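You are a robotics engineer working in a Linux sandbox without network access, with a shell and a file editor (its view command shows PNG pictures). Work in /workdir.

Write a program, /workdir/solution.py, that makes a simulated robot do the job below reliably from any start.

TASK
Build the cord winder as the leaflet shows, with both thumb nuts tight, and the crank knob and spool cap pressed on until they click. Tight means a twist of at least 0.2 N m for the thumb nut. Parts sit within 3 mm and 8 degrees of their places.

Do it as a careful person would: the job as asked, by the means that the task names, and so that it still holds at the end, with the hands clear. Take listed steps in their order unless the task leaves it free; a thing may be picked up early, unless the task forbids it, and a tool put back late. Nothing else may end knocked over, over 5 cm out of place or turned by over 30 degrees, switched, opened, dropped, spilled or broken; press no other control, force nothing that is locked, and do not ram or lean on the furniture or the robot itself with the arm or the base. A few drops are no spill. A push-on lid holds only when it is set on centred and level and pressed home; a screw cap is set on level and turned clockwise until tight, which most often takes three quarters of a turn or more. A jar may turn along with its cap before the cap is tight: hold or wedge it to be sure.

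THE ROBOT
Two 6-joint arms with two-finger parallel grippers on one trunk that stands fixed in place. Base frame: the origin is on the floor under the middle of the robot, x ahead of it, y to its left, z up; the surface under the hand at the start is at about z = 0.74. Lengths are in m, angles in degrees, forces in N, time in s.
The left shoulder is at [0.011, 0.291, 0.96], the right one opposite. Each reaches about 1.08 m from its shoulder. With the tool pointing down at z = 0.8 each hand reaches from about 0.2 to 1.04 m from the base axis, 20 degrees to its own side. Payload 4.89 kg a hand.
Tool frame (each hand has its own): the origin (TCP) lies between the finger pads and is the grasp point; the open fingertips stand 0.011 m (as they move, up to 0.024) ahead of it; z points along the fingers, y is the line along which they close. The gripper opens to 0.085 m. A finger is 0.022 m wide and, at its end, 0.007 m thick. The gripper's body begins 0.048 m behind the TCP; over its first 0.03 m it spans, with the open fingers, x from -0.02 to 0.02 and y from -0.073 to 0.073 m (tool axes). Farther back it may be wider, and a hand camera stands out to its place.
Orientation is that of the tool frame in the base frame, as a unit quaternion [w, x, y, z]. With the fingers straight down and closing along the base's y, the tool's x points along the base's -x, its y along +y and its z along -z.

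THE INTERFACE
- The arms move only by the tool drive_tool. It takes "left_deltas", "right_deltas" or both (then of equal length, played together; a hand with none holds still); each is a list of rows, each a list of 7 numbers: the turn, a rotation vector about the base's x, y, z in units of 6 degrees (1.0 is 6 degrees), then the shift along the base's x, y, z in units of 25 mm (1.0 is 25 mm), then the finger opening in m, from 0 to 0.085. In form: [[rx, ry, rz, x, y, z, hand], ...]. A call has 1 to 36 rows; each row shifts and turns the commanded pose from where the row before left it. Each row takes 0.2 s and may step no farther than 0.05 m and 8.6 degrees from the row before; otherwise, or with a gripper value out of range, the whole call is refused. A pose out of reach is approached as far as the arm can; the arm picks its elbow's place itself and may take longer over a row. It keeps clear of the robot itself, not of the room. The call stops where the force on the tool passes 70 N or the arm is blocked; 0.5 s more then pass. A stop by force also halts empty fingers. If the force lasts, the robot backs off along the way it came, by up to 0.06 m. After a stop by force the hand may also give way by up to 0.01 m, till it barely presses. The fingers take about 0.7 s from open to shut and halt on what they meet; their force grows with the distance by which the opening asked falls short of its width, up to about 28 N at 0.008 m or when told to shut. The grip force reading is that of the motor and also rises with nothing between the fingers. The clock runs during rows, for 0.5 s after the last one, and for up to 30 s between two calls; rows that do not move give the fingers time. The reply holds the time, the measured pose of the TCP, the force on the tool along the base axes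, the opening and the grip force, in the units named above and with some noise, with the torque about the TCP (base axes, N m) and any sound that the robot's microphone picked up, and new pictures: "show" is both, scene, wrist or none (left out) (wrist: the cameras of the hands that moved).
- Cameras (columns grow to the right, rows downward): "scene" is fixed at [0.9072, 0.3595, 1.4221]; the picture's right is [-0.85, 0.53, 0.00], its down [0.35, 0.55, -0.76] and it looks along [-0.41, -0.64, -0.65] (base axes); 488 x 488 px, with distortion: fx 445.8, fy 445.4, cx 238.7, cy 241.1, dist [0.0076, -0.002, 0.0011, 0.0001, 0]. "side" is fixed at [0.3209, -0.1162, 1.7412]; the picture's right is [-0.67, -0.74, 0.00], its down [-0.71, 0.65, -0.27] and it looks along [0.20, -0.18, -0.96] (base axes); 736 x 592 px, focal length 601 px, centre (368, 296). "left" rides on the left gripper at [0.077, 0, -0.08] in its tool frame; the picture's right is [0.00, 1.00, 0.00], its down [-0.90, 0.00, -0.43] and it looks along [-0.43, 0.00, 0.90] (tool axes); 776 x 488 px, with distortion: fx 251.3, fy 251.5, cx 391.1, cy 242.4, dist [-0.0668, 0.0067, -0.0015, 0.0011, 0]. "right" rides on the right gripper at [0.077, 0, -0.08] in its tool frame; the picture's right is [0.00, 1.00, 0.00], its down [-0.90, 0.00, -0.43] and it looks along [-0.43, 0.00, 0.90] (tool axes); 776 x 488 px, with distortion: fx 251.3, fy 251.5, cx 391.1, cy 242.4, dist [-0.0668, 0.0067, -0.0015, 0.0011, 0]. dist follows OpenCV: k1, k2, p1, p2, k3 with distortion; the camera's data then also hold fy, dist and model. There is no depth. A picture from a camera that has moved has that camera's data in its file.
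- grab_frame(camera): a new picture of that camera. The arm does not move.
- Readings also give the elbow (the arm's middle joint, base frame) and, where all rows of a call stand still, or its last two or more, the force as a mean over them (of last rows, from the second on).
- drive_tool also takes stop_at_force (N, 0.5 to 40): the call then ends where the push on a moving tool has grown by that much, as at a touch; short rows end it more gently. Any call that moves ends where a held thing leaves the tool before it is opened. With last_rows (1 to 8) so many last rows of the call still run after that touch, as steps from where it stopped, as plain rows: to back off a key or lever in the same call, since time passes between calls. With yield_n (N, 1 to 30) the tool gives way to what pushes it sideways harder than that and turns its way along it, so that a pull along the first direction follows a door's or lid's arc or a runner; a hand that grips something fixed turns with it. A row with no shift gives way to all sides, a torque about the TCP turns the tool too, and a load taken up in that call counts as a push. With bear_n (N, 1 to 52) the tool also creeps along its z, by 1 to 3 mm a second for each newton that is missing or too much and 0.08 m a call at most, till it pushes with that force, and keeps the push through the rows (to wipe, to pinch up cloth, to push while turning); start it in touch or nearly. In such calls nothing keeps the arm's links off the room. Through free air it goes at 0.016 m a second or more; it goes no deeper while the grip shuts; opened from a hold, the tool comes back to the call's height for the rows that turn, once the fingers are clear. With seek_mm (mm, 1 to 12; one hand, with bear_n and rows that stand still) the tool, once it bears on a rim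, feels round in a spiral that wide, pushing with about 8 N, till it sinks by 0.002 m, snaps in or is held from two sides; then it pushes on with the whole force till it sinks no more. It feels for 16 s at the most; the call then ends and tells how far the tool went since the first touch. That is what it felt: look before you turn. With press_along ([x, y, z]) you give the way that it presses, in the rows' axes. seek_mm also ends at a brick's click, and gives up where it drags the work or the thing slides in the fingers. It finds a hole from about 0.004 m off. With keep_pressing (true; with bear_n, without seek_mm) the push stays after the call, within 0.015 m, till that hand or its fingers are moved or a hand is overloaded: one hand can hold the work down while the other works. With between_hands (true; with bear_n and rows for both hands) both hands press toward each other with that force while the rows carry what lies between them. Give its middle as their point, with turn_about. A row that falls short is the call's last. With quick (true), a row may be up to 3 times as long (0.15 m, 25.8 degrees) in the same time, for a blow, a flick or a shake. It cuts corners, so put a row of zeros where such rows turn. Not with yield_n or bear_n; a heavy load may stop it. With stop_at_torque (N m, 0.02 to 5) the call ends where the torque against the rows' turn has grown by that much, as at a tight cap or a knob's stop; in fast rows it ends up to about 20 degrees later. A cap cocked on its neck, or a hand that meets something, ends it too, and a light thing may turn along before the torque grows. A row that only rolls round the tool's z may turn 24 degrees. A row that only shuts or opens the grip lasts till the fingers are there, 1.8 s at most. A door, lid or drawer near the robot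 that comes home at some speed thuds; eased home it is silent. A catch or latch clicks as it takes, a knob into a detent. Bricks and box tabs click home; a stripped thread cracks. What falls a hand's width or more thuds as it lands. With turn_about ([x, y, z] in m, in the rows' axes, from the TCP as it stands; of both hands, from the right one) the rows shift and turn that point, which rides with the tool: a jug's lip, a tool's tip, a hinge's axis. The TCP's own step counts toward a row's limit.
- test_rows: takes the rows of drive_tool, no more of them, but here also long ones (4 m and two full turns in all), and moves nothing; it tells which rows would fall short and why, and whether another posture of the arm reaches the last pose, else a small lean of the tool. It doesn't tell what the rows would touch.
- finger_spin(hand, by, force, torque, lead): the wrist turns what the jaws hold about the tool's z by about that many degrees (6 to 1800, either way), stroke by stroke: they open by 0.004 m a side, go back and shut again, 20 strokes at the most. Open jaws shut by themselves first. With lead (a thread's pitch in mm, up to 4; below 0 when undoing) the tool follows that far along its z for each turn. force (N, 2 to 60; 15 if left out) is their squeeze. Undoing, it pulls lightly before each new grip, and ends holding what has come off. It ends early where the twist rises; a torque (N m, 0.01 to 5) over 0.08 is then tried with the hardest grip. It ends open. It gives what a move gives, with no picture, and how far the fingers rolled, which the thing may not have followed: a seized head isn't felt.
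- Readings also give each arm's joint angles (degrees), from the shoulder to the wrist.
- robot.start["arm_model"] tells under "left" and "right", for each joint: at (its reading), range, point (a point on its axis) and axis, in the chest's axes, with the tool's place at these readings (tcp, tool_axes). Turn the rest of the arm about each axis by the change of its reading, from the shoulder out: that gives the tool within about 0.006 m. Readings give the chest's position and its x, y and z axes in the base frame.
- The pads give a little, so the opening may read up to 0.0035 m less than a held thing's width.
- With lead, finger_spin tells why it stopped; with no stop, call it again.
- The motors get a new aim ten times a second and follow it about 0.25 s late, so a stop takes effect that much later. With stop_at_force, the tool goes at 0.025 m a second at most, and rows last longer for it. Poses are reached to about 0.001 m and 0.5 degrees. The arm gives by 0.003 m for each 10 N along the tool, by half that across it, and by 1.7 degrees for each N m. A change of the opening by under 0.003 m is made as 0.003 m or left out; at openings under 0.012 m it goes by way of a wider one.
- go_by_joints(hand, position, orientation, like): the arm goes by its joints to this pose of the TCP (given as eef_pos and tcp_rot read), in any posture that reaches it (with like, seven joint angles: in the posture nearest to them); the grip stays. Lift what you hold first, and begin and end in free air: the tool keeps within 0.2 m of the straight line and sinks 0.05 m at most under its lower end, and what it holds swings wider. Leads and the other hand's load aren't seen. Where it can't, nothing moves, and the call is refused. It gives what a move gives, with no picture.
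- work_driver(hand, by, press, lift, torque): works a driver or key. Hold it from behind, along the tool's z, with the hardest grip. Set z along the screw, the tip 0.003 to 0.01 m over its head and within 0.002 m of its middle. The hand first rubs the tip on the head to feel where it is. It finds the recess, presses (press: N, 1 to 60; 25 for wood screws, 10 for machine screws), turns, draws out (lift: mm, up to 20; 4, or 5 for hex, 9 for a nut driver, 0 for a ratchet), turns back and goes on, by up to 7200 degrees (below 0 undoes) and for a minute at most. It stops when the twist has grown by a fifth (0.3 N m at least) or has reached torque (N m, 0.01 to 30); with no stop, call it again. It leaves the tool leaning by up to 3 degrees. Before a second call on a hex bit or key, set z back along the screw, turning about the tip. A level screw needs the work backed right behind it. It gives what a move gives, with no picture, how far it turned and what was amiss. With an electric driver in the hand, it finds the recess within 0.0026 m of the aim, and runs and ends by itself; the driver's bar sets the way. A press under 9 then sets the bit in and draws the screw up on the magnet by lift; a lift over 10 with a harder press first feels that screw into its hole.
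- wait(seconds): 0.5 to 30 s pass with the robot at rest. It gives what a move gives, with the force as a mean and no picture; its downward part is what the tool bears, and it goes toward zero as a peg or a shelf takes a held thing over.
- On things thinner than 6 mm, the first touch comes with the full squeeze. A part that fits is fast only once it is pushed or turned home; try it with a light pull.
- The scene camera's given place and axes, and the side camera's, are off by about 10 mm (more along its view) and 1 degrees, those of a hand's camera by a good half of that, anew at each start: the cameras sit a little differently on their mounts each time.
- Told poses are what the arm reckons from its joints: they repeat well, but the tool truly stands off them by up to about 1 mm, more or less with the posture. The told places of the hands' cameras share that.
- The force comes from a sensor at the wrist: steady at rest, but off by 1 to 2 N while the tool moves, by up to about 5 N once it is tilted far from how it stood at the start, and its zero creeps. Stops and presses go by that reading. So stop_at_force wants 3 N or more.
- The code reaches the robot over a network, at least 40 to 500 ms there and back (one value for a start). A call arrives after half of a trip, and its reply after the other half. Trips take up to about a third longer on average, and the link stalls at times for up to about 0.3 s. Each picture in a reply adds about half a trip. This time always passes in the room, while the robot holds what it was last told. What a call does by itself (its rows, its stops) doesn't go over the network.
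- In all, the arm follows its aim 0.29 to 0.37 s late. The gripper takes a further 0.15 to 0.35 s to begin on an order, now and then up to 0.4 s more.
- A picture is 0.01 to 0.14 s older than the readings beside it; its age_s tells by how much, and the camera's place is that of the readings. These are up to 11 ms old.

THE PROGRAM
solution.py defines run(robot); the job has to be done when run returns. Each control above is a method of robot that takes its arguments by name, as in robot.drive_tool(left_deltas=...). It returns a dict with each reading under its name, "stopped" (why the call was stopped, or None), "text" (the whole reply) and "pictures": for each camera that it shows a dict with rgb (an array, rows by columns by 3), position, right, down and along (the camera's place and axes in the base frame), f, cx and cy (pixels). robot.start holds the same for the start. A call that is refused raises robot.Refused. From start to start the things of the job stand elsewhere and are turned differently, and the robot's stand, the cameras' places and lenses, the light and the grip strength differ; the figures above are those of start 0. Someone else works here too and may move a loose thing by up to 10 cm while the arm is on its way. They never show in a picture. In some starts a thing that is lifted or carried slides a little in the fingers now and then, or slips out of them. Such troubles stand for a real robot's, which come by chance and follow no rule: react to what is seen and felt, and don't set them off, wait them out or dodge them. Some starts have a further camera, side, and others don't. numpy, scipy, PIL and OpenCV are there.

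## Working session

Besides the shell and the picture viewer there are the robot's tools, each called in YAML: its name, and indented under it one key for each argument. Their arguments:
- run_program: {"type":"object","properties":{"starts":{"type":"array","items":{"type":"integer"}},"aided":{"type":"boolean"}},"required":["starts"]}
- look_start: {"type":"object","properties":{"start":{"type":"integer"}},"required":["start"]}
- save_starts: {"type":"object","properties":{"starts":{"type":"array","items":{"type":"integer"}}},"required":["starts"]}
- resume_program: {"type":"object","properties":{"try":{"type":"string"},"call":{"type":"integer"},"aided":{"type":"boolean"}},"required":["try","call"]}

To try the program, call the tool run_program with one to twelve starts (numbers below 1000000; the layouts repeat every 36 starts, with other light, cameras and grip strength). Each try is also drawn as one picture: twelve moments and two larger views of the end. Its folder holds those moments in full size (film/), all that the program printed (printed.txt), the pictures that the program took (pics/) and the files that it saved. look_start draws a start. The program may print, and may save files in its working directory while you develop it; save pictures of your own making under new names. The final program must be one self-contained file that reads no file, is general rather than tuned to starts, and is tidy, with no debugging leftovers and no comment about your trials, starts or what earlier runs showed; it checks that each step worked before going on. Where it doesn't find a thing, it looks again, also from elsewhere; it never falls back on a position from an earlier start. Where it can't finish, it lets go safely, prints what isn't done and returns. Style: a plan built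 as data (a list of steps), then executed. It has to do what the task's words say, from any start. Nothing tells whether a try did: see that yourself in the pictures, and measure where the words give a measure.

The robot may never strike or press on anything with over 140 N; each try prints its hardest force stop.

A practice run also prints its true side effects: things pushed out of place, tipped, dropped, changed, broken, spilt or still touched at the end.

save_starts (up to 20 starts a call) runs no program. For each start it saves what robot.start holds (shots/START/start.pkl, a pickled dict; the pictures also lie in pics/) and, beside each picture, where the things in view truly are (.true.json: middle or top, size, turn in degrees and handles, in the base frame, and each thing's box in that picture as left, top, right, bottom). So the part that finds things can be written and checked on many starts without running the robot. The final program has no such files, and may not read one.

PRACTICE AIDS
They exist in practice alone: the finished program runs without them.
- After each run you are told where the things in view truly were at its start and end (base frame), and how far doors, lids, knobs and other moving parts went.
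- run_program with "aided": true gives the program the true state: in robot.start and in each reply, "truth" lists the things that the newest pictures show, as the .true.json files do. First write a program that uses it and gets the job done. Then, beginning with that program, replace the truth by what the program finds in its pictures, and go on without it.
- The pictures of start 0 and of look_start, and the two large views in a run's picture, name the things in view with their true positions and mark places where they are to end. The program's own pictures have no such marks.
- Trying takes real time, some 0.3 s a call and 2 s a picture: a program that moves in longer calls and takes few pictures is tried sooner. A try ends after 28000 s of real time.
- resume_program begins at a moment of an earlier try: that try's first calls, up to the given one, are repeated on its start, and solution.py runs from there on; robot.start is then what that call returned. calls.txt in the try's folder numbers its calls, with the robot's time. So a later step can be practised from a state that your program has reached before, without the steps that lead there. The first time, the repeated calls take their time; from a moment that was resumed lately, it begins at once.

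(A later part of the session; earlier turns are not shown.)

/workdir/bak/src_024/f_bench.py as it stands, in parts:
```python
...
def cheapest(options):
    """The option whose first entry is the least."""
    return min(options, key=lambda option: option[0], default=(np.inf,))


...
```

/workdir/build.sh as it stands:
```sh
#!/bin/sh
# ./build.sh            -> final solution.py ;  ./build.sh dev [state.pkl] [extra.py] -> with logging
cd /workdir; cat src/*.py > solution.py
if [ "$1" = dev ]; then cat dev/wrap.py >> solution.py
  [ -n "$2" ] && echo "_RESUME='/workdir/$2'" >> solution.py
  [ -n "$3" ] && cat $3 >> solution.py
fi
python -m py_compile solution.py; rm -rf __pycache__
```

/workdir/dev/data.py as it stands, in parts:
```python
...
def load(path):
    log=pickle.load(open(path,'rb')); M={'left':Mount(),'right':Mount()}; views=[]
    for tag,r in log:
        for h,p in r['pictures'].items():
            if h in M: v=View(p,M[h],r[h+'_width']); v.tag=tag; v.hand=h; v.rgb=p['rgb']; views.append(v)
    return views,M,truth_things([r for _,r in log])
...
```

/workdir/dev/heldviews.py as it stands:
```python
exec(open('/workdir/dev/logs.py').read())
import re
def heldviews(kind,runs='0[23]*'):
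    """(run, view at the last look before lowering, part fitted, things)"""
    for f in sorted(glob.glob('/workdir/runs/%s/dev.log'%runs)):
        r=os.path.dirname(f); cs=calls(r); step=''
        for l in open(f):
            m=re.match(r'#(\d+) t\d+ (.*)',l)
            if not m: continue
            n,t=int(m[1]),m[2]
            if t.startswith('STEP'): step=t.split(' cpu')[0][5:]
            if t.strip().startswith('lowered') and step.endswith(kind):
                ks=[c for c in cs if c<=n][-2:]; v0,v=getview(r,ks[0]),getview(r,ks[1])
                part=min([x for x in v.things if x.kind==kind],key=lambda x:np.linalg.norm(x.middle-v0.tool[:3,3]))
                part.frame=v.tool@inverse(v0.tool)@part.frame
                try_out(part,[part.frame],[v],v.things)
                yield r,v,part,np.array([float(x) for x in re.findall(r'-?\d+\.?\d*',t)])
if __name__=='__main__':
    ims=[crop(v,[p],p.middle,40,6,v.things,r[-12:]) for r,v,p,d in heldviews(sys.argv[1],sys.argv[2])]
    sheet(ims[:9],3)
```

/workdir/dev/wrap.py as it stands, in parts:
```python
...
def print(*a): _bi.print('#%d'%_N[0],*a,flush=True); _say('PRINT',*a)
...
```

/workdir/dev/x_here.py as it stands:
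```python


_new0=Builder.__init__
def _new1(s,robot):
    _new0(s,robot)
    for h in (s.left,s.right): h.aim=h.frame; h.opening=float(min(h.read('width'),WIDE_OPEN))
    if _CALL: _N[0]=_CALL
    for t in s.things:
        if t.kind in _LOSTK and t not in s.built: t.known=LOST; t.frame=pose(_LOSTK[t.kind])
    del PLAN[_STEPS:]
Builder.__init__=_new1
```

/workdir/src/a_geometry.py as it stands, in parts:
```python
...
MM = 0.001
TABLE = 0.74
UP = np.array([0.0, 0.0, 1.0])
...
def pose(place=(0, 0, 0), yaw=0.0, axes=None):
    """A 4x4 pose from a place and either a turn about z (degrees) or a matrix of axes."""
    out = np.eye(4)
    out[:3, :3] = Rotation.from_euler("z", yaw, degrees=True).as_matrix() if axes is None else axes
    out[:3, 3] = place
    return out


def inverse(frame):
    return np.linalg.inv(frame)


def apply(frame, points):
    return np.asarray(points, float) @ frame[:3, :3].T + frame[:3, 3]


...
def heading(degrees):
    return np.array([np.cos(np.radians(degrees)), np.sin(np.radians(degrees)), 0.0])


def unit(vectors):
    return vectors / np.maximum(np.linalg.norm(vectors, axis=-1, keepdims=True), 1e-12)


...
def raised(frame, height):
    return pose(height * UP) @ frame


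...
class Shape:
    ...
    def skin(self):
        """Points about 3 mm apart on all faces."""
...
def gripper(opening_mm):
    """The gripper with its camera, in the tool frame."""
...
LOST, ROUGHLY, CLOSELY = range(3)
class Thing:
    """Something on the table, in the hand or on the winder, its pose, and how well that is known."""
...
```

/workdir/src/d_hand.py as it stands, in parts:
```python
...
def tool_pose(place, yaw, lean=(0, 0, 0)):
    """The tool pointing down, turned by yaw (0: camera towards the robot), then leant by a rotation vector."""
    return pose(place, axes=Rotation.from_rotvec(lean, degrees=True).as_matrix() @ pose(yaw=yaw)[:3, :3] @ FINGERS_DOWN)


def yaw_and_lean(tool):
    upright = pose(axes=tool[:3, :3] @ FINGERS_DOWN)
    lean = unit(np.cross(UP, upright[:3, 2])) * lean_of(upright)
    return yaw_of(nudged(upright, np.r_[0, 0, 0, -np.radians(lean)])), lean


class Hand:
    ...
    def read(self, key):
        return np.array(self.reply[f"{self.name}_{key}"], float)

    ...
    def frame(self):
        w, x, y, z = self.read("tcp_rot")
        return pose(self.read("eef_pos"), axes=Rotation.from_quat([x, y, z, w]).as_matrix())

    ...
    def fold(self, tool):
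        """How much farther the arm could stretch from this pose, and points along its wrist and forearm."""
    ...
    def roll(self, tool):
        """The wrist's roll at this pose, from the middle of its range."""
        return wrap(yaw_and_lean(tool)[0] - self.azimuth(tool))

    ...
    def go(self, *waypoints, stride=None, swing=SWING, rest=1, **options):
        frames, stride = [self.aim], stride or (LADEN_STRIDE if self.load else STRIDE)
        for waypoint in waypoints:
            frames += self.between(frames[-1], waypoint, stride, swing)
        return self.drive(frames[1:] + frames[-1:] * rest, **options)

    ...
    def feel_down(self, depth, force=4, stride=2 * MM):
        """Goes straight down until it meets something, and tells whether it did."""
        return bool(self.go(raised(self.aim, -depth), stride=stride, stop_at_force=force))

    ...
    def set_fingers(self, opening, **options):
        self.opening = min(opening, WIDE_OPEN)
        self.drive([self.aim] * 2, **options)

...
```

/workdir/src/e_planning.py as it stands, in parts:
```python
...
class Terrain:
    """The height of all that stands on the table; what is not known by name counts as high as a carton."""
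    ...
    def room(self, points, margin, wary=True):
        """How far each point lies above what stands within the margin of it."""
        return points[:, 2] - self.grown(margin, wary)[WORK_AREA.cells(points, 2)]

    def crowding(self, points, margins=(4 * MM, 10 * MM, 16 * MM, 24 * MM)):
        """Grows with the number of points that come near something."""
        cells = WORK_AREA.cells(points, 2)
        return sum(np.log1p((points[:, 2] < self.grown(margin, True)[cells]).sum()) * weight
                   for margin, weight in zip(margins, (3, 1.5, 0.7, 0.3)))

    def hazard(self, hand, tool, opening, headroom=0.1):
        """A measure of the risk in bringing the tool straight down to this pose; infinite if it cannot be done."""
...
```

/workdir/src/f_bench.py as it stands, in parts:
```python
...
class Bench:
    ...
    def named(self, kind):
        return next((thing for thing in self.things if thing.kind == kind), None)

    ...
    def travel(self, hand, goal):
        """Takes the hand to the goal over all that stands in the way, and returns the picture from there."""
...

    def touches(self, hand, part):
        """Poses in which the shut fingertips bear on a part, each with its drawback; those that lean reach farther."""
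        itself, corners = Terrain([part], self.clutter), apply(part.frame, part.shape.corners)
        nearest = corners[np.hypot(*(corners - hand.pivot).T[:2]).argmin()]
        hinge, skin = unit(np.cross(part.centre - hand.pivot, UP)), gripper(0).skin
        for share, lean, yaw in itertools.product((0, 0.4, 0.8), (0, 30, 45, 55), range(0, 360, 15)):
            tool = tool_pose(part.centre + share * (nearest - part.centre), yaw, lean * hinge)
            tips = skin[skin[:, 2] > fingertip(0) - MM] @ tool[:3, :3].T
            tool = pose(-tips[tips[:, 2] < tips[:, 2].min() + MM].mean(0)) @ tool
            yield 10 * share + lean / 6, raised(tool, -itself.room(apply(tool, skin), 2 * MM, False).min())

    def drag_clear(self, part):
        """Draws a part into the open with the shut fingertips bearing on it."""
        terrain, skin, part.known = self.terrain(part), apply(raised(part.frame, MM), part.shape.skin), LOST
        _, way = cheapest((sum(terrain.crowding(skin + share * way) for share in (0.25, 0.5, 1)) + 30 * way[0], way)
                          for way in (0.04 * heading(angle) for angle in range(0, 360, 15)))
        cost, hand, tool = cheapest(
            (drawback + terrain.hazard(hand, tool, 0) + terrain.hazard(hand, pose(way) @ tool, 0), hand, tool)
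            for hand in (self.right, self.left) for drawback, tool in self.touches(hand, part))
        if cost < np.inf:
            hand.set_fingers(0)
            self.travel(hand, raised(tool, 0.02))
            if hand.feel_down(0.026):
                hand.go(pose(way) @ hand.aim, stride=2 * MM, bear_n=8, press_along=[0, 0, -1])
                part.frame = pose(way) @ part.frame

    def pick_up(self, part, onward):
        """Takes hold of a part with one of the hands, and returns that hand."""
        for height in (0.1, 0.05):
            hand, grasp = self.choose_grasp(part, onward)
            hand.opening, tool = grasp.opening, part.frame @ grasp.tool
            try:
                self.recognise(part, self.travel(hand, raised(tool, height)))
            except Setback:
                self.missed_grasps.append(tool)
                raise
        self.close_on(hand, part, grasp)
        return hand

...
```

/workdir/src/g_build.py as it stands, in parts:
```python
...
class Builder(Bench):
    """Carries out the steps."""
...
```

```bash
cd /workdir; python - <<'E'
p='src/f_bench.py'; s=open(p).read()
a=s.index("    def touches"); b=s.index("    def pick_up")
s=s[:a]+'''    def touches(self, hand, part):
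        """Poses in which the shut fingertips bear on a part, each with its drawback; those that lean reach farther."""
        itself, corners = Terrain([part], self.clutter), apply(part.frame, part.shape.corners)
        nearest = corners[np.hypot(*(corners - hand.pivot).T[:2]).argmin()]
        hinge, tips = unit(np.cross(part.centre - hand.pivot, UP)), gripper(0).skin[gripper(0).skin[:, 2] > 0]
        for share, lean, yaw in itertools.product((0, 0.4, 0.8), (0, 30, 45, 55), range(0, 360, 15)):
            tool = tool_pose(part.centre + share * (nearest - part.centre), yaw, lean * hinge)
            turned = tips @ tool[:3, :3].T
            tool = pose(-turned[turned[:, 2] < turned[:, 2].min() + MM].mean(0)) @ tool
            yield 10 * share + lean / 6, raised(tool, -itself.room(apply(tool, tips), 2 * MM, False).min())

    def drag_clear(self, part):
        """Draws a part into the open with the shut fingertips bearing on it."""
        terrain, skin, part.known = self.terrain(part), apply(raised(part.frame, MM), part.shape.skin), LOST
        _, way = cheapest((sum(terrain.crowding(skin + share * way) for share in (0.25, 0.5, 1)) + 30 * way[0], way)
                          for way in (0.04 * heading(angle) for angle in range(0, 360, 15)))
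        ends = [pose(share * way - 6 * MM * UP) for share in (0, 1)]
        cost, hand, tool = cheapest((drawback + sum(terrain.hazard(hand, end @ tool, 0) for end in ends), hand, tool)
                                    for hand in (self.right, self.left) for drawback, tool in self.touches(hand, part))
        if cost < np.inf:
            hand.set_fingers(0)
            self.travel(hand, raised(tool, 0.02))
            if hand.feel_down(0.026):
                hand.go(pose(way) @ hand.aim, stride=2 * MM, bear_n=8, press_along=[0, 0, -1])
                part.frame = pose(way) @ part.frame

'''+s[b:]
open(p,'w').write(s)
E
cat > /tmp/a.py <<'E'
exec(open('/workdir/dev/t_plan2.py').read().split("if __name__")[0])
np.set_printoptions(precision=1)
d=pickle.load(open('/workdir/runs/031_start133/state17.pkl','rb'))
b=Builder(Rb); b.things=[Thing(k,f,kn) for k,f,bu,kn in d['things']]; b.clutter=d['clutter']
part=b.named('large gear'); part.frame=pose((1.078,-.0036,TABLE))
terrain=b.terrain(part); way=np.array([-.04,0,0]); ends = [pose(share * way - 6 * MM * UP) for share in (0, 1)]
O=sorted(((drawback + sum(terrain.hazard(hand, end @ tool, 0) for end in ends), hand, tool) for hand in (b.right, b.left) for drawback, tool in b.touches(hand, part)),key=lambda o:o[0])
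for cost,hand,tool in O[:10]:
    bd=apply(tool,gripper(0).skin); rest=bd[gripper(0).skin[:,2]<-.02]; bd=bd[gripper(0).skin[:,2]>0]
    print('%.1f'%cost,hand.name,tool[:3,3]*1000,yaw_and_lean(tool),'roll %.0f slack %.1f'%(hand.roll(tool),hand.fold(tool)[0]*1000),'tip',bd[bd[:,2].argmin()]*1000,'rest %.0f'%(rest[:,2].min()*1000))
E
python /tmp/a.py; sed -n 20,24p runs/031_start133/calls.txt
```

```text
21.1 left [1046.7    9.9  778.2] (-59.999999999999986, array([-21.1, -50.8,   0. ])) roll -46 slack 5.0 tip [1057.7    6.1  753.8] rest 750
22.6 left [1047.8   12.7  777.9] (135.0, array([-21.1, -50.8,   0. ])) roll 149 slack 5.1 tip [1057.6    5.7  753.8] rest 766
inf right [1078.4   -3.5  800. ] (0.0, array([0., 0., 0.])) roll -15 slack -178.8 tip [1089.4  -11.   776.5] rest 820
inf right [1078.4   -3.4  800. ] (15.000000000000002, array([0., 0., 0.])) roll -0 slack -178.8 tip [1090.9   -7.8  776.5] rest 820
inf right [1078.3   -3.3  800. ] (29.999999999999996, array([0., 0., 0.])) roll 15 slack -178.8 tip [1091.6   -4.3  776.5] rest 820
inf right [1078.2   -3.3  800. ] (45.00000000000001, array([0., 0., 0.])) roll 30 slack -178.8 tip [1091.3   -0.8  776.5] rest 820
inf right [1078.1   -3.2  800. ] (59.99999999999999, array([0., 0., 0.])) roll 45 slack -178.7 tip [1090.1    2.6  776.5] rest 820
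inf right [1078.    -3.2  800. ] (75.0, array([0., 0., 0.])) roll 60 slack -178.6 tip [1088.1    5.5  776.5] rest 820
inf right [1077.9   -3.2  800. ] (89.99999999999999, array([0., 0., 0.])) roll 75 slack -178.5 tip [1085.4    7.8  776.5] rest 820
inf right [1077.8   -3.2  800. ] (105.00000000000001, array([0., 0., 0.])) roll 90 slack -178.4 tip [1082.2    9.3  776.5] rest 820
20 97.2 s drive_tool
21 100.9 s drive_tool
22 103.7 s drive_tool
23 105.5 s drive_tool
24 111.9 s drive_tool
```

```bash
cd /workdir; (echo "_CALL=23; _LOSTK={'large gear':(1.021,-0.025,0.74)}; _STEPS=1"; sed '/^_loose=/,$d' dev/x_here.py) > dev/x_133.py; ./build.sh dev runs/031_start133/state17.pkl dev/x_133.py
```

```text
(no output)
```

resume_program:
  try: "031_start133"
  call: 23
  aided: true

```text
start 133: the program ran to its end; ended at 1261 s after 226 calls; force stops 0; side effects: none; picture: runs/034_start133/film.png
truly, at the start (base frame, m): winder base middle [0.857, -0.245, 0.764], turned -92.0 degrees; large gear middle [1.021, -0.025, 0.758], turned 166.0 degrees; idler gear middle [0.9, 0.058, 0.745], turned 149.0 degrees; spindle gear middle [0.808, -0.049, 0.778], turned -131.0 degrees; gear bridge middle [0.73, -0.147, 0.745], turned -97.0 degrees; crank middle [0.647, -0.439, 0.755], turned 12.0 degrees; empty spool middle [0.686, -0.309, 0.76], turned 119.0 degrees; cord guide middle [0.806, -0.599, 0.766], turned -34.0 degrees; thumb nut middle [0.975, 0.158, 0.747], turned -23.0 degrees; thumb nut middle [0.861, -0.035, 0.747], turned -4.0 degrees; crank knob middle [0.75, -0.299, 0.754], turned -118.0 degrees; spool cap middle [0.94, -0.263, 0.747], turned 53.0 degrees; blue lock plunger middle [0.775, 0.345, 0.756], turned -108.0 degrees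; green lock plunger middle [0.755, 0.415, 0.756], turned -84.0 degrees
truly, at the end (base frame, m): winder base middle [0.857, -0.245, 0.764], turned -92.0 degrees; large gear middle [1.077, -0.003, 0.758], turned 171.0 degrees; idler gear middle [0.9, 0.058, 0.745], turned 149.0 degrees; spindle gear middle [0.808, -0.049, 0.778], turned -131.0 degrees; gear bridge middle [0.73, -0.147, 0.745], turned -97.0 degrees; crank middle [0.647, -0.439, 0.755], turned 12.0 degrees; empty spool middle [0.686, -0.309, 0.76], turned 119.0 degrees; cord guide middle [0.806, -0.599, 0.766], turned -34.0 degrees; thumb nut middle [0.975, 0.158, 0.747], turned -23.0 degrees; thumb nut middle [0.861, -0.035, 0.747], turned -4.0 degrees; crank knob middle [0.75, -0.299, 0.754], turned -118.0 degrees; spool cap middle [0.94, -0.263, 0.747], turned 53.0 degrees; mug middle [0.08, -0.75, 0.907], turned 110.0 degrees
#38 Setback: the fingers could not get round the large gear.
#57 Setback: the fingers could not get round the large gear.
#76 Setback: the fingers could not get round the large gear.
#95 Setback: the fingers could not get round the large gear.
#114 Setback: the fingers could not get round the large gear.
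#133 Setback: the fingers could not get round the large gear.
#152 Setback: the fingers could not get round the large gear.
#171 Setback: the fingers could not get round the large gear.
#190 Setback: the fingers could not get round the large gear.
#209 Setback: the fingers could not get round the large gear.
#228 Setback: the fingers could not get round the large gear.
#247 Setback: the fingers could not get round the large gear.
#247 Stopped: no attempt worked. Not done: put_on large gear
```

```bash
cd /workdir; cut -c1-220 runs/034_start133/dev.log; for s in 132 133; do echo == $s; grep -E "STEP|wiggle|seek|lowered|PRINT" runs/033_start$s/dev.log | cut -c1-250; done
```

```text
#23 t0 STEP put_on large gear cpu 0 rss 84
#29 t131    drive_ right {'stop_at_force': 6} [869.3 -20.8 835.9] F [-0.1  0.5  0.2] w85.1   
#31 t138    drive_ right {'stop_at_force': 6} [884.6 -55.9 819.1] F [ 0.6  1.4 -0.6] w85.1   
#33 t145    drive_ right {'stop_at_force': 6} [908.2 -87.7 824.3] F [ 0.1  0.2 -0.2] w85.1   
#33 t145  examined large gear [1078.   -2.  746.] -> [1078.1   -3.6  758.2] lean 0 agr 0.53 true[-1.1 -0.4 -0.2] tilt 0
#37 t182    drive_ left {'stop_at_force': 6} [1045.9    9.2  800.8] F [-1.4  0.3 -0.1] w0.0   
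#38 t186    drive_ left {'stop_at_force': 4} [1046.2    9.1  773.8] F [-1.7 -0.1  0.5] w0.0   
#38 t186 PRINT Setback: the fingers could not get round the large gear.
#43 t208  base [-0.1  0.2  0. ] 0.63
#48 t227    drive_ right {'stop_at_force': 6} [908.6 -88.1 824.2] F [ 0.2  1.1 -0.8] w85.1   
#50 t234    drive_ right {'stop_at_force': 6} [884.8 -56.  818.6] F [ 0.   1.1 -0.2] w85.1   
#52 t240    drive_ right {'stop_at_force': 6} [869.1 -20.7 835.3] F [0.4 1.6 0.2] w85.1   
#52 t240  examined large gear [1078.   -2.  746.] -> [1078.    -3.6  758.2] lean 0 agr 0.54 true[-1.  -0.4 -0.2] tilt 0
#56 t276    drive_ left {'stop_at_force': 6} [1046.2    8.7  800.5] F [-1.3 -0.3  0. ] w0.0   
#57 t280    drive_ left {'stop_at_force': 4} [1045.9    8.7  773.7] F [-1.7 -0.3  0.4] w0.0   
#57 t280 PRINT Setback: the fingers could not get round the large gear.
#62 t301  base [-0.  -0.2 -0. ] 0.62
#67 t320    drive_ right {'stop_at_force': 6} [908.8 -88.  824.5] F [0.  1.3 0.4] w85.1   
#69 t327    drive_ right {'stop_at_force': 6} [884.7 -55.6 818.9] F [ 0.1  0.9 -0.6] w85.1   
#71 t334    drive_ right {'stop_at_force': 6} [869.3 -21.  835.9] F [-0.1  1.1  0.4] w85.1   
#71 t334  examined large gear [1078.   -2.  746.] -> [1077.9   -3.6  758.2] lean 0 agr 0.56 true[-0.9 -0.4 -0.2] tilt 0
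#75 t368    drive_ left {'stop_at_force': 6} [1046.2    9.   799.9] F [-1.4  0.2  0.1] w0.0   
#76 t372    drive_ left {'stop_at_force': 4} [1045.9    9.   773.7] F [-1.7  0.5  0.5] w0.0   
#76 t372 PRINT Setback: the fingers could not get round the large gear.
#81 t394  base [0.2 0.  0. ] 0.62
#86 t412    drive_ right {'stop_at_force': 6} [908.3 -87.7 825.2] F [-0.1  2.2 -0.5] w85.1   
#88 t420    drive_ right {'stop_at_force': 6} [885.1 -55.4 818.8] F [ 0.   1.1 -0.5] w85.1   
#90 t426    drive_ right {'stop_at_force': 6} [869.4 -20.6 835.7] F [ 0.   1.4 -0.6] w85.1   
#90 t426  examined large gear [1078.   -2.  746.] -> [1078.1   -3.6  758.2] lean 0 agr 0.55 true[-1.1 -0.4 -0.2] tilt 0
#94 t462    drive_ left {'stop_at_force': 6} [1046.1    9.1  799.4] F [-1.5  0.1  0.3] w0.0   
#95 t466    drive_ left {'stop_at_force': 4} [1046.     9.3  773.7] F [-1.6  0.   1.9] w0.0   
#95 t466 PRINT Setback: the fingers could not get round the large gear.
#100 t487  base [-0.1  0.   0. ] 0.62
#105 t506    drive_ right {'stop_at_force': 6} [908.  -88.  824.8] F [-0.4  0.5 -0.7] w85.1   
#107 t514    drive_ right {'stop_at_force': 6} [885.6 -55.9 818.9] F [-0.2  1.2 -0.5] w85.1   
#109 t520    drive_ right {'stop_at_force': 6} [868.6 -21.  835.8] F [ 0.4  1.8 -0.6] w85.1   
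#109 t520  examined large gear [1078.   -2.  746.] -> [1077.8   -3.8  758.2] lean 0 agr 0.49 true[-0.8 -0.2 -0.2] tilt 0
#113 t559    drive_ left {'stop_at_force': 6} [1045.3    9.1  799.2] F [-1.4  0.3  0.4] w0.0   
#114 t563    drive_ left {'stop_at_force': 4} [1045.3    9.2  773.5] F [-1.5  0.1  2.6] w0.0   
#114 t563 PRINT Setback: the fingers could not get round the large gear.
#119 t584  base [ 0. -0. -0.] 0.63
#124 t604    drive_ right {'stop_at_force': 6} [908.  -87.8 824.4] F [-0.1  1.1 -1.1] w85.1   
#126 t611    drive_ right {'stop_at_force': 6} [885.6 -55.5 818.9] F [ 0.6  1.2 -0.1] w85.1   
#128 t617    drive_ right {'stop_at_force': 6} [869.5 -20.2 836.1] F [ 0.9  1.5 -0.3] w85.1   
#128 t617  examined large gear [1078.   -2.  746.] -> [1077.8   -3.7  758.2] lean 0 agr 0.55 true[-0.8 -0.3 -0.2] tilt 0
#132 t658    drive_ left {'stop_at_force': 6} [1044.8    9.   797.8] F [-1.1  0.   0.2] w0.0   
#133 t662    drive_ left {'stop_at_force': 4} [1044.8    9.3  773.5] F [-2.   0.5  3.3] w0.0   
#133 t662 PRINT Setback: the fingers could not get round the large gear.
#138 t683  base [-0.1  0.1 -0. ] 0.62
#143 t703    drive_ right {'stop_at_force': 6} [908.7 -87.9 824.4] F [-0.5  1.1 -0.6] w85.1   
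#145 t710    drive_ right {'stop_at_force': 6} [885.4 -55.7 819.2] F [ 0.5  2.  -0.5] w85.1   
#147 t716    drive_ right {'stop_at_force': 6} [868.2 -20.8 835.9] F [ 0.1  2.  -0.1] w85.1   
#147 t716  examined large gear [1078.   -2.  746.] -> [1078.2   -3.5  758.2] lean 0 agr 0.52 true[-1.2 -0.5 -0.2] tilt 0
#151 t757    drive_ left {'stop_at_force': 6} [1045.8    9.   799.8] F [-1.1  0.6  0.6] w0.0   
#152 t761    drive_ left {'stop_at_force': 4} [1046.7    8.9  773.6] F [-0.7  0.3  1.5] w0.0   
#152 t761 PRINT Setback: the fingers could not get round the large gear.
#157 t782  base [ 0.1 -0.1  0.1] 0.61
#162 t802    drive_ right {'stop_at_force': 6} [908.7 -87.3 824.8] F [-0.2  2.1 -0.4] w85.1   
#164 t809    drive_ right {'stop_at_force': 6} [885.5 -55.3 819. ] F [ 0.5  1.2 -1.2] w85.1   
#166 t815    drive_ right {'stop_at_force': 6} [868.5 -20.4 835.7] F [ 0.2  0.9 -0.5] w85.1   
#166 t815  examined large gear [1078.   -2.  746.] -> [1078.    -3.6  758.2] lean 0 agr 0.50 true[-1.  -0.4 -0.2] tilt 0
#170 t856    drive_ left {'stop_at_force': 6} [1045.1    8.9  799.7] F [-1.7  0.2  0.2] w0.0   
#171 t860    drive_ left {'stop_at_force': 4} [1044.9    9.   773.6] F [-1.2  0.   1.1] w0.0   
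#171 t860 PRINT Setback: the fingers could not get round the large gear.
#176 t881  base [-0.2  0.  -0. ] 0.63
#181 t901    drive_ right {'stop_at_force': 6} [908.1 -88.2 825.1] F [-0.1  0.8 -0.8] w85.1   
#183 t908    drive_ right {'stop_at_force': 6} [884.5 -55.6 818.8] F [ 0.   0.9 -0.6] w85.1   
#185 t914    drive_ right {'stop_at_force': 6} [868.7 -20.7 835.6] F [ 0.7  1.4 -0.5] w85.1   
#185 t914  examined large gear [1078.   -2.  746.] -> [1078.    -3.4  758.2] lean 0 agr 0.55 true[-1.  -0.6 -0.2] tilt 0
#189 t954    drive_ left {'stop_at_force': 6} [1046.1    8.4  799.8] F [-1.2 -0.2  0.9] w0.0   
#190 t958    drive_ left {'stop_at_force': 4} [1046.     8.8  773.5] F [-1.3  0.4  1.8] w0.0   
#190 t958 PRINT Setback: the fingers could not get round the large gear.
#195 t979  base [ 0.1 -0.  -0. ] 0.63
#200 t999    drive_ right {'stop_at_force': 6} [907.7 -87.7 824.8] F [-0.4  1.2 -0.2] w85.1   
#202 t1006    drive_ right {'stop_at_force': 6} [885.6 -55.6 819. ] F [ 0.7  1.4 -0.1] w85.1   
#204 t1012    drive_ right {'stop_at_force': 6} [869.1 -20.8 835.5] F [ 0.4  1.9 -1.2] w85.1   
#204 t1012  examined large gear [1078.   -2.  746.] -> [1078.    -3.7  758.2] lean 0 agr 0.53 true[-1.  -0.3 -0.2] tilt 0
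#208 t1050    drive_ left {'stop_at_force': 6} [1045.7    8.9  800. ] F [-0.8 -0.3  0.7] w0.0   
#209 t1054    drive_ left {'stop_at_force': 4} [1046.2    8.9  773.6] F [-1.6 -0.4  1.9] w0.0   
#209 t1054 PRINT Setback: the fingers could not get round the large gear.
#214 t1076  base [-0.   0.1 -0. ] 0.62
#219 t1096    drive_ right {'stop_at_force': 6} [907.6 -87.3 825.2] F [-0.2  1.9  0. ] w85.1   
#221 t1103    drive_ right {'stop_at_force': 6} [886.  -55.2 819.5] F [ 0.   1.3 -1.1] w85.1   
#223 t1109    drive_ right {'stop_at_force': 6} [868.7 -19.8 835.4] F [-0.6  1.4 -0.4] w85.1   
#223 t1109  examined large gear [1078.   -2.  746.] -> [1078.    -3.6  758.2] lean 0 agr 0.56 true[-1.  -0.4 -0.2] tilt 0
#227 t1151    drive_ left {'stop_at_force': 6} [1046.6    9.2  800.1] F [-1.1 -0.1  0.4] w0.0   
#228 t1155    drive_ left {'stop_at_force': 4} [1046.4    9.3  773.6] F [-1.1 -0.2  0.8] w0.0   
#228 t1155 PRINT Setback: the fingers could not get round the large gear.
#233 t1176  base [0.1 0.  0. ] 0.62
#238 t1196    drive_ right {'stop_at_force': 6} [907.8 -88.2 824.3] F [ 0.1  1.3 -0.4] w85.1   
#240 t1203    drive_ right {'stop_at_force': 6} [886.3 -55.6 819.6] F [-0.5  1.  -0.6] w85.1   
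#242 t1210    drive_ right {'stop_at_force': 6} [869.  -21.2 835.6] F [-0.2  0.6 -0.4] w85.1   
#242 t1210  examined large gear [1078.   -2.  746.] -> [1077.8   -3.6  758.2] lean 0 agr 0.55 true[-0.8 -0.4 -0.2] tilt 0
#246 t1250    drive_ left {'stop_at_force': 6} [1044.9    8.8  799.2] F [-1.   0.2  0.4] w0.0   
#247 t1254    drive_ left {'stop_at_force': 4} [1045.     8.8  773.5] F [-1.2  0.1  2.4] w0.0   
#247 t1254 PRINT Setback: the fingers could not get round the large gear.
#247 t1254 PRINT Stopped: no attempt worked. Not done: put_on large gear
#249 t1261 END cpu 310
== 132
#0 t0 STEP draw_near base cpu 0 rss 90
#14 t35 STEP study_base base cpu 37 rss 239
#17 t79 STEP put_on large gear cpu 40 rss 260
#26 t113 PRINT Setback: the large gear slipped from the fingers.
#50 t210  lowered [ 0.4 -0.4 -0.5 -0.   0.  -0.1]
#53 t215 STEP put_on spindle gear cpu 65 rss 272
#64 t245  lowered [ 0.7 -0.6 -0.2 -0.3 -0.2  0.1]
#67 t250 STEP put_on idler gear cpu 67 rss 272
#78 t280  lowered [-0.1  0.2 -0.2  0.2  0.   0.1]
#81 t285 STEP put_on bridge cpu 68 rss 272
#92 t320  wiggle 0.5 0 sank 9.9
#94 t326  wiggle 0.5 0 sank 7.1
#96 t328  lowered [ 0.9 -0.3 -0.4 -0.2  0.  -0. ]
#99 t334 STEP screw_on thumb nut cpu 69 rss 272
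#111 t367  wiggle 0.5 0 sank 0.0
#113 t373    drive_ right {'bear_n': 5, 'seek_mm': 3} [ 832.1 -330.5  808.5] F [ 0.1  0.7 -0.2] w25.3  stopped in row 1 (right hand): it sank and bears again, or is held from two sides the right tool went since the first touch: [-0.0016, 0.0025, -0.0
#115 t376  lowered [ 1.8  2.   5.   0.4 -0.1 -0.2]
#146 t478 STEP screw_on thumb nut cpu 70 rss 272
#169 t550  wiggle 0.5 0 sank 0.0
#171 t558    drive_ right {'bear_n': 5, 'seek_mm': 3} [ 830.7 -142.7  809.6] F [ 0.1 -0.2  0.9] w25.3  stopped in row 1 (right hand): it sank and bears again, or is held from two sides the right tool went since the first touch: [-0.0017, 0.003, -0.00
#173 t561  lowered [2.1 2.4 5.5 0.  0.1 0. ]
#231 t712 STEP put_on crank cpu 75 rss 272
#242 t744  wiggle 0.5 8 sank 8.7
#244 t747  lowered [-1.   0.1 -0.1 -0.1  0.4  0. ]
#248 t753 STEP press_on crank knob cpu 76 rss 272
#269 t808  lowered [ 0.1  0.2  1.8 -0.2 -0.1  0.3]
#271 t813 STEP put_on spool cpu 80 rss 272
#282 t848  wiggle 0.5 8 sank 7.7
#284 t851  lowered [ 0.5  0.7  0.3  0.2 -0.3 -0.1]
#287 t856 STEP press_on spool cap cpu 81 rss 272
#299 t887  lowered [ 0.2  0.5  1.3 -0.2 -0.2  0.1]
#301 t891 STEP put_on cord guide cpu 83 rss 272
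#314 t929  lowered [-0.  -0.5  0.3  0.  -0.1  0.2]
#317 t934 STEP inspect winder cpu 84 rss 272
#321 t948 PRINT The cord winder is built.
== 133
#0 t0 STEP draw_near base cpu 0 rss 90
#14 t36 STEP study_base base cpu 40 rss 260
#17 t80 STEP put_on large gear cpu 43 rss 260
#40 t160  lowered [-0.3  0.  -0.5  0.2  0.  -0.3]
#43 t166 STEP put_on spindle gear cpu 49 rss 261
#54 t197  wiggle 0.5 0 sank 14.0
#56 t200  lowered [ 0.3  1.1 -0.4 -0.   0.1  0. ]
#59 t206 STEP put_on idler gear cpu 50 rss 261
#69 t243 PRINT Setback: the idler gear slipped from the fingers.
#105 t376  wiggle 0.5 3 sank 8.8
#107 t379  lowered [-0.2  0.4 -0.  -0.1  0.  -0.1]
#110 t384 STEP put_on bridge cpu 66 rss 262
#121 t418  wiggle 0.5 0 sank 20.7
#123 t421  lowered [ 0.  -0.3 -0.1  0.1  0.1 -0.1]
#126 t426 STEP screw_on thumb nut cpu 67 rss 263
#137 t457  wiggle 0.5 0 sank 0.9
#139 t464    drive_ right {'bear_n': 5, 'seek_mm': 3} [ 861.  -133.5  809. ] F [-1.9 -0.1  0.7] w25.3  stopped in row 1 (right hand): it sank and bears again, or is held from two sides the right tool went since the first touch: [-0.0009, 0.0, -0.0049
#141 t467  lowered [ 0.9  1.6  5.3 -0.4 -0.1 -0. ]
#172 t567 STEP screw_on thumb nut cpu 69 rss 263
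#195 t645  wiggle 0.5 0 sank 0.1
#197 t652    drive_ right {'bear_n': 5, 'seek_mm': 3} [ 853.3 -321.1  808.5] F [ 0.6  1.9 -0.1] w24.9  stopped in row 1 (right hand): it sank and bears again, or is held from two sides the right tool went since the first touch: [-0.0023, 0.0022, -0.0
#199 t655  lowered [ 1.3  2.6  4.6  0.1 -0.3 -0.1]
#258 t812 STEP put_on crank cpu 72 rss 263
#269 t844  lowered [ 0.7 -0.  -0.4 -0.2 -0.  -0.1]
#273 t851 STEP press_on crank knob cpu 74 rss 263
#284 t880  lowered [ 0.5 -0.1  1.5 -0.2  0.1  0. ]
#286 t886 STEP put_on spool cpu 75 rss 263
#297 t920  lowered [-0.1  0.5  0.2  0.  -0.1 -0.1]
#300 t925 STEP press_on spool cap cpu 77 rss 263
#311 t954  lowered [ 0.1  0.1  0.8 -0.  -0.4 -0.1]
#313 t958 STEP put_on cord guide cpu 78 rss 263
#321 t978 PRINT Setback: the cord guide slipped from the fingers.
#350 t1083  lowered [-0.1 -0.2  0.1  0.  -0.1  0.2]
#353 t1088 STEP inspect winder cpu 97 rss 268
#357 t1102 PRINT The cord winder is built.
```

```bash
cd /workdir; for s in 132 133; do echo == $s; grep -B7 -A8 "seek_mm" runs/033_start$s/dev.log | cut -c1-130 | grep -v "force $"; done; python - <<'E'
p='/workdir/src/f_bench.py'; s=open(p).read()
s=s.replace("share * way - 6 * MM * UP","share * way - 8 * MM * UP").replace("if hand.feel_down(0.026):","if hand.feel_down(0.032):")
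open(p,'w').write(s)
E
sed -i 's/6 \* MM \* UP/8 * MM * UP/' /tmp/a.py; python /tmp/a.py | head -4; echo "ATTEMPTS=4" >> dev/x_133.py; ./build.sh dev runs/031_start133/state17.pkl dev/x_133.py
```

```text
== 132
#106 t357  hold True [ 0.1 -0.1 -0.   0.   0.  -0. ] 0.51
#107 t358  base [-0.7 -0.1 -0. ] 0.55
#107 t358  hold True [ 0.1 -0.   0.   0.   0.  -0. ] 0.54
#110 t363    drive_ right {'stop_at_force': 4} [ 833.4 -332.7  815. ] F [ 0.2 -0.4  0. ] w25.3  stopped in row 5 (right hand): for
#111 t367    drive_ right {'bear_n': 4} [ 833.9 -333.2  815. ] F [-1.8 -0.5  3.8] w25.3   
#111 t367  wiggle 0.5 0 sank 0.0
#112 t368    drive_ right {'stop_at_force': 4} [ 834.1 -333.1  815.1] F [-0.4 -0.1  0.2] w25.3  stopped in row 3 (right hand): for
#113 t373    drive_ right {'bear_n': 5, 'seek_mm': 3} [ 832.1 -330.5  808.5] F [ 0.1  0.7 -0.2] w25.3  stopped in row 1 (right han
#115 t376    drive_ right {'bear_n': 4} [ 832.1 -330.5  808.5] F [-1.4 -0.4  5.7] w25.3   
#115 t376  lowered [ 1.8  2.   5.   0.4 -0.1 -0.2]
#116 t380    drive_ right {'bear_n': 4} [ 831.6 -330.4  808.1] F [ 3.8 -2.6  4.6] w25.3   
#118 t386  base [-0.3 -0.  -0.1] 0.50
#133 t450    drive_ right {'stop_at_torque': 0.09} [ 831.8 -330.6  803. ] F [-0.8  0.2 -0.1] w25.3 Tz -0.070 stopped in row 7 (rig
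#133 t450  ran down 1920
#135 t456  base [-0.2  0.  -0.1] 0.53
--
#165 t541  hold True [ 0.2  0.1  0.  -0.  -0.   0. ] 0.65
#166 t543  base [-0.9  0.1 -0.3] 0.71
#166 t543  hold True [ 0.1  0.   0.  -0.  -0.   0. ] 0.64
#168 t546    drive_ right {'stop_at_force': 4} [ 832.7 -145.5  815.8] F [-0.3 -0.3  1.1] w25.3  stopped in row 5 (right hand): for
#169 t550    drive_ right {'bear_n': 4} [ 832.5 -145.7  815.8] F [ 0.1 -0.1  3.2] w25.3   
#169 t550  wiggle 0.5 0 sank 0.0
#170 t552    drive_ right {'stop_at_force': 4} [ 832.4 -145.7  815.8] F [-0.3 -0.3  1.6] w25.3  stopped in row 3 (right hand): for
#171 t558    drive_ right {'bear_n': 5, 'seek_mm': 3} [ 830.7 -142.7  809.6] F [ 0.1 -0.2  0.9] w25.3  stopped in row 1 (right han
#172 t559    drive_ right {'stop_at_force': 4} [ 830.7 -142.7  809.6] F [-0.3 -0.5  1.2] w25.3  stopped in row 3 (right hand): for
#173 t561    drive_ right {'bear_n': 4} [ 830.7 -142.7  809.6] F [-1.2 -0.7  5. ] w25.3   
#173 t561  lowered [2.1 2.4 5.5 0.  0.1 0. ]
#174 t564    drive_ right {'bear_n': 4} [ 830.4 -142.8  809.3] F [ 5.4 -0.6  2.2] w25.3   
#176 t570  base [-1.2  0.5 -0.1] 0.63
#219 t691    drive_ right {'stop_at_torque': 0.09} [ 829.6 -144.4  803.4] F [ 0.7 -0.5  0.6] w25.3 Tz -0.070 stopped in row 4 (rig
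#219 t691  ran down 2000
#221 t695  base [-1.3  0.9  0.1] 0.63
== 133
#133 t447  hold True [ 0. -0. -0.  0. -0.  0.] 0.53
#134 t449  base [ 0.6  0.4 -0.1] 0.52
#134 t449  hold True [ 0.   0.3  0.   0.  -0.   0. ] 0.55
#136 t452    drive_ right {'stop_at_force': 4} [ 862.2 -134.1  814.9] F [-0.9  1.5 -0.1] w25.3  stopped in row 5 (right hand): for
#137 t457    drive_ right {'bear_n': 4} [ 861.6 -133.6  814. ] F [-3.9  0.5  4.1] w25.3   
#137 t457  wiggle 0.5 0 sank 0.9
#138 t458    drive_ right {'stop_at_force': 4} [ 861.5 -133.5  813.9] F [-2.7  0.8  0.9] w25.3  stopped in row 4 (right hand): for
#139 t464    drive_ right {'bear_n': 5, 'seek_mm': 3} [ 861.  -133.5  809. ] F [-1.9 -0.1  0.7] w25.3  stopped in row 1 (right han
#140 t466    drive_ right {'stop_at_force': 4} [ 861.  -133.5  809. ] F [-0.4  0.4  0.4] w25.3  stopped in row 4 (right hand): for
#141 t467    drive_ right {'bear_n': 4} [ 860.9 -133.5  809. ] F [-1.4  0.5  3.9] w25.3   
#141 t467  lowered [ 0.9  1.6  5.3 -0.4 -0.1 -0. ]
#142 t471    drive_ right {'bear_n': 4} [ 860.9 -133.4  808.6] F [3.9 3.7 3.8] w25.3   
#144 t477  base [ 0.3  0.6 -0.2] 0.54
#159 t541    drive_ right {'stop_at_torque': 0.09} [ 861.  -133.4  802.9] F [ 3.3  3.4 -0.2] w25.3 Tz -0.050 stopped in row 8 (rig
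#159 t541  ran down 1920
#161 t548  base [ 0.   0.4 -0.1] 0.51
--
#191 t635  hold True [ 0.7  1.  -0.  -0.  -0.  -0. ] 0.61
#192 t637  base [ 0.6  0.3 -0.1] 0.55
#192 t637  hold True [ 0.  0. -0. -0. -0. -0.] 0.62
#195 t645    drive_ right {'bear_n': 4} [ 855.8 -323.3  814.7] F [-0.5  1.1  3.7] w24.9   
#195 t645  wiggle 0.5 0 sank 0.1
#197 t652    drive_ right {'bear_n': 5, 'seek_mm': 3} [ 853.3 -321.1  808.5] F [ 0.6  1.9 -0.1] w24.9  stopped in row 1 (right han
#199 t655    drive_ right {'bear_n': 4} [ 853.4 -321.1  808.5] F [-0.6  1.5  3.7] w24.9   
#199 t655  lowered [ 1.3  2.6  4.6  0.1 -0.3 -0.1]
#200 t659    drive_ right {'bear_n': 4} [ 854.3 -320.9  808.3] F [6.1 0.9 2.4] w24.9   
#202 t665  base [ 0.6  0.6 -0.2] 0.50
#245 t790    drive_ right {'stop_at_torque': 0.09} [ 853.7 -322.2  802.9] F [ 0.   4.  -0.8] w25.3 Tz -0.110 stopped in row 5 (rig
#245 t790  ran down 2000
#247 t795  base [ 0.7  0.4 -0.3] 0.50
inf right [1078.4   -3.5  800. ] (0.0, array([0., 0., 0.])) roll -15 slack -178.8 tip [1089.4  -11.   776.5] rest 820
inf right [1078.4   -3.4  800. ] (15.000000000000002, array([0., 0., 0.])) roll -0 slack -178.8 tip [1090.9   -7.8  776.5] rest 820
inf right [1078.3   -3.3  800. ] (29.999999999999996, array([0., 0., 0.])) roll 15 slack -178.8 tip [1091.6   -4.3  776.5] rest 820
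inf right [1078.2   -3.3  800. ] (45.00000000000001, array([0., 0., 0.])) roll 30 slack -178.8 tip [1091.3   -0.8  776.5] rest 820
```

```bash
cd /workdir; cat > /tmp/b.py <<'E'
exec(open('/workdir/dev/heldviews.py').read().split("if __name__")[0])
R=[]
for r,v,p,d in heldviews('thumb nut','0[23]*'):
    h=(inverse(v.tool)@p.frame)[:3,3]*1000; w=(p.frame[:3,:3]@np.r_[d[:2],0])@v.tool[:3,:2]
    tr=''
    if v.truth:
        T=[t for t in v.truth if t['name']=='thumb nut']
        if T: t=min(T,key=lambda t:np.linalg.norm(t['centre']-v.tool[:3,3])); tr=apply(inverse(v.tool),t['centre'])*1000,t['tilt']
    print(r[-12:],'hold',h,'lowered',w,'z',d[2],'w%.1f'%0,tr); R.append(np.r_[h,w,d[2]])
R=np.array(R); np.set_printoptions(precision=2); print(R.mean(0),R.std(0)); print(np.corrcoef(R.T))
E
python /tmp/b.py
```

```text
/022_start11 hold [-0.6  0.  26. ] lowered [-0.8  0. ] z 5.0 w0.0 (array([ 0.3, -1. , 18.2]), 1)
/022_start11 hold [-0.5  0.  25.9] lowered [-0.6  0.2] z 5.3 w0.0 (array([-0.1, -0. , 18.6]), 1)
/022_start13 hold [ 0.   0.5 26.7] lowered [-0.4  0.4] z 5.1 w0.0 (array([ 0.9,  0.3, 18.8]), 1)
/022_start13 hold [-1.   0.2 26. ] lowered [-1.  -0.6] z 5.2 w0.0 (array([ 0.5, -0.1, 18.1]), 1)
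/022_start15 hold [ 0.6  0.  26.4] lowered [-0.6  0.8] z 5.8 w0.0 (array([ 1.3,  0.6, 19.4]), 0)
/022_start15 hold [-1.5  0.1 25.7] lowered [-1.   0.2] z 5.7 w0.0 (array([-1.1, -0.4, 18.1]), 0)
/022_start18 hold [-0.3 -0.2 26.4] lowered [-0.3  0.1] z 5.3 w0.0 (array([ 0.6,  0.1, 18.8]), 1)
/022_start18 hold [-0.3 -0.2 25.7] lowered [-0.5 -0. ] z 5.6 w0.0 (array([ 0.3, -0.1, 17.7]), 1)
/022_start19 hold [-1.3 -0.1 26.2] lowered [0.1 0.1] z 5.9 w0.0 (array([-0.5,  0.9, 18.2]), 0)
/022_start19 hold [-1.2 -0.1 25.6] lowered [-0.3 -0.5] z 5.6 w0.0 (array([-1. ,  0.6, 17.8]), 1)
/022_start20 hold [-2.   0.3 25.6] lowered [0.1 0.9] z 5.2 w0.0 (array([-0.2,  0.3, 18.5]), 1)
/022_start20 hold [ 0.5  0.3 26.2] lowered [0.4 0.3] z 5.9 w0.0 (array([ 1.8, -0.4, 18.8]), 1)
/022_start23 hold [-1.8 -0.  26.8] lowered [-0.6  0.4] z 4.8 w0.0 (array([-1.8,  0.7, 18.7]), 0)
/022_start23 hold [ 0.6 -0.1 25.4] lowered [-1.   0.5] z 6.0 w0.0 (array([ 0.6,  0.9, 18.7]), 1)
s/022_start7 hold [-1.2  0.2 26.2] lowered [-0.8 -0.3] z 4.9 w0.0 (array([-1.1, -0.5, 18.4]), 0)
s/022_start7 hold [-1.1  0.  26.5] lowered [-1.6 -0. ] z 5.2 w0.0 (array([-1.3,  0.1, 18.5]), 0)
/023_start24 hold [-0.4  0.1 26.1] lowered [-0.2  0.4] z 5.0 w0.0 (array([ 1. ,  0.4, 18.6]), 1)
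/023_start24 hold [-0.9  0.  25.5] lowered [-0.5  0.5] z 5.3 w0.0 (array([ 0.9,  0.2, 17.7]), 1)
/023_start29 hold [-0.1  0.2 25.9] lowered [-1.   0.2] z 4.7 w0.0 (array([ 0.4,  0.2, 17.7]), 1)
/023_start29 hold [-0.1  0.2 26.2] lowered [-0.4  0.8] z 5.3 w0.0 (array([-0.5, -0. , 18.9]), 1)
/023_start31 hold [ 0.8 -0.1 26.5] lowered [-0.3  0.4] z 5.2 w0.0 (array([ 0.9,  0.1, 18.8]), 1)
/023_start31 hold [ 0.7 -0.  26.3] lowered [-0.1  0.2] z 5.5 w0.0 (array([ 1.5,  0.6, 18.5]), 1)
/023_start33 hold [-0.5  0.1 26.2] lowered [-0.5  0.7] z 5.2 w0.0 (array([ 0.2,  0.6, 18.8]), 0)
/023_start33 hold [ 0.6  0.2 26.2] lowered [ 0.1 -0.7] z 5.3 w0.0 (array([ 0.7, -0.9, 19.4]), 1)
/023_start34 hold [-1.2 -0.1 26.1] lowered [-2.4 -0.6] z 5.0 w0.0 (array([ 0.2, -1.1, 18. ]), 0)
/023_start34 hold [-1.3 -0.2 26. ] lowered [-0.7 -0.6] z 5.1 w0.0 (array([-1.8, -1.1, 18.5]), 0)
/025_start36 hold [-1.   0.  26.6] lowered [-0.2 -0.5] z 5.6 w0.0 (array([ 0.6, -0.4, 19. ]), 1)
/025_start36 hold [-0.6  0.1 26.3] lowered [-1.  -0.6] z 5.7 w0.0 (array([ 1. , -0.8, 18.7]), 0)
/025_start37 hold [-0.7  0.  26.1] lowered [-0.9 -0.6] z 5.3 w0.0 (array([-1.1,  0. , 18.7]), 1)
/025_start37 hold [-0.6  0.  26.3] lowered [-1.2  0. ] z 5.4 w0.0 (array([-0.3,  0.2, 18.6]), 1)
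/025_start39 hold [-0.1  0.2 25.8] lowered [-0.9 -1.3] z 5.6 w0.0 (array([-0.3, -0.5, 18.2]), 1)
/025_start39 hold [-0.4 -0.  26.6] lowered [-1.  -0.6] z 5.4 w0.0 (array([-0.2,  0. , 19. ]), 0)
/025_start42 hold [ 0.6 -0.1 26.2] lowered [-0.5  0.5] z 5.2 w0.0 (array([ 1. ,  0.8, 19.2]), 0)
/025_start42 hold [-0.4 -0.1 26.6] lowered [-0.5  0.4] z 5.7 w0.0 (array([ 0.4, -0.1, 18.7]), 1)
/025_start45 hold [-0.4  0.  26.1] lowered [-1.4 -0.4] z 5.4 w0.0 (array([-0.1, -0.4, 18. ]), 0)
/025_start45 hold [-0.2  0.1 26.8] lowered [-1.6  0.4] z 5.4 w0.0 (array([ 0.4, -0.2, 19.3]), 0)
/025_start50 hold [-0.1 -0.  26.9] lowered [-1.6 -0.3] z 5.6 w0.0 (array([-0.8, -0.3, 19.5]), 0)
/025_start50 hold [-1.4 -0.  26.1] lowered [-0.4  0.2] z 5.4 w0.0 (array([-1. ,  0.9, 18.8]), 1)
/025_start52 hold [-0.1  0.1 26.1] lowered [-1.3 -0.6] z 5.5 w0.0 (array([-1.1, -0.5, 19. ]), 0)
/025_start52 hold [-1.  -0.1 26.3] lowered [-0.3  0.4] z 5.9 w0.0 (array([-1.4,  0.2, 18.9]), 0)
/025_start57 hold [-0.3 -0.  26.4] lowered [-1.  -0.4] z 5.3 w0.0 (array([-0.3, -0.3, 18.7]), 0)
/025_start57 hold [-1.3 -0.1 26.6] lowered [-1.5  0.3] z 5.6 w0.0 (array([-1.1,  0.1, 19.3]), 0)
/026_start27 hold [-1.9 -0.  25.9] lowered [-2.2 -0.8] z 5.4 w0.0 (array([-1.9, -0.5, 18.7]), 1)
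/026_start27 hold [-1.3 -0.1 26.3] lowered [-1.3 -0.3] z 4.9 w0.0 (array([-0.8, -0.7, 18.4]), 1)
030_start128 hold [-0.3  0.1 25.8] lowered [-0.8  1.2] z 5.5 w0.0 (array([-0.5,  0.7, 18.6]), 0)
030_start128 hold [-0.8 -0.  26.6] lowered [-1.5  0.9] z 5.7 w0.0 (array([ 0.1,  0.9, 19.5]), 1)
030_start130 hold [-0.8  0.  25.7] lowered [-0.4 -0.3] z 5.7 w0.0 (array([-0.7, -0.4, 18.5]), 1)
030_start130 hold [-0.1  0.3 26.3] lowered [-0.3  0.3] z 5.4 w0.0 (array([ 0.1, -0.1, 18.9]), 0)
031_start132 hold [-1.5 -0.3 26.9] lowered [-1.1 -0.8] z 4.7 w0.0 
031_start132 hold [-0.8 -0.2 26.9] lowered [-2.1 -0.3] z 4.4 w0.0 
031_start134 hold [-0.7  0.1 26.1] lowered [-0.2  0.4] z 5.4 w0.0 
031_start134 hold [-0.8  0.1 27. ] lowered [-0.5  0.9] z 6.0 w0.0 
031_start135 hold [-0.5  0.1 26.5] lowered [-0.8 -0.6] z 5.7 w0.0 
031_start135 hold [-1.6  0.  26. ] lowered [-1.4 -0.5] z 5.6 w0.0 
031_start136 hold [-0.7 -0.2 26.9] lowered [-0.3 -0.4] z 5.3 w0.0 
031_start136 hold [-0.2  0.  26.6] lowered [-0.5  0.4] z 6.2 w0.0 
031_start137 hold [-0.3  0.2 26.7] lowered [ 0.4 -0.1] z 5.0 w0.0 
031_start137 hold [-0.3  0.1 26.5] lowered [-1.1  0.6] z 5.4 w0.0 
031_start138 hold [-0.3 -0.  26.5] lowered [-0.9 -0.3] z 6.0 w0.0 
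031_start138 hold [-0.4 -0.  25.8] lowered [-0.9 -0.5] z 5.6 w0.0 
031_start139 hold [-0.9 -0.1 26.3] lowered [-0.8 -0.6] z 5.0 w0.0 
031_start139 hold [-1.6 -0.1 26.1] lowered [-1.3 -0.3] z 5.0 w0.0 
033_start132 hold [-1.3 -0.2 26.5] lowered [-2.3 -1.4] z 5.0 w0.0 (array([-1.1, -0.7, 18.6]), 1)
033_start132 hold [-1.7 -0.3 27.1] lowered [-3.1 -0.6] z 5.5 w0.0 (array([-1.6, -0.5, 19.9]), 0)
033_start133 hold [-1.2  0.1 26.7] lowered [-1.7 -0.6] z 5.3 w0.0 (array([-0.6, -0.4, 18.8]), 0)
033_start133 hold [-1.2  0.1 26.9] lowered [-2.9  0.2] z 4.6 w0.0 (array([-0.1,  0.7, 18.8]), 0)
[-0.65  0.01 26.28 -0.88 -0.04  5.37] [0.67 0.15 0.39 0.71 0.55 0.36]
[[ 1.    0.23 -0.04  0.38  0.27  0.26]
 [ 0.23  1.   -0.18  0.31  0.27  0.04]
 [-0.04 -0.18  1.   -0.28 -0.02 -0.15]
 [ 0.38  0.31 -0.28  1.    0.37  0.27]
 [ 0.27  0.27 -0.02  0.37  1.    0.19]
 [ 0.26  0.04 -0.15  0.27  0.19  1.  ]]
```

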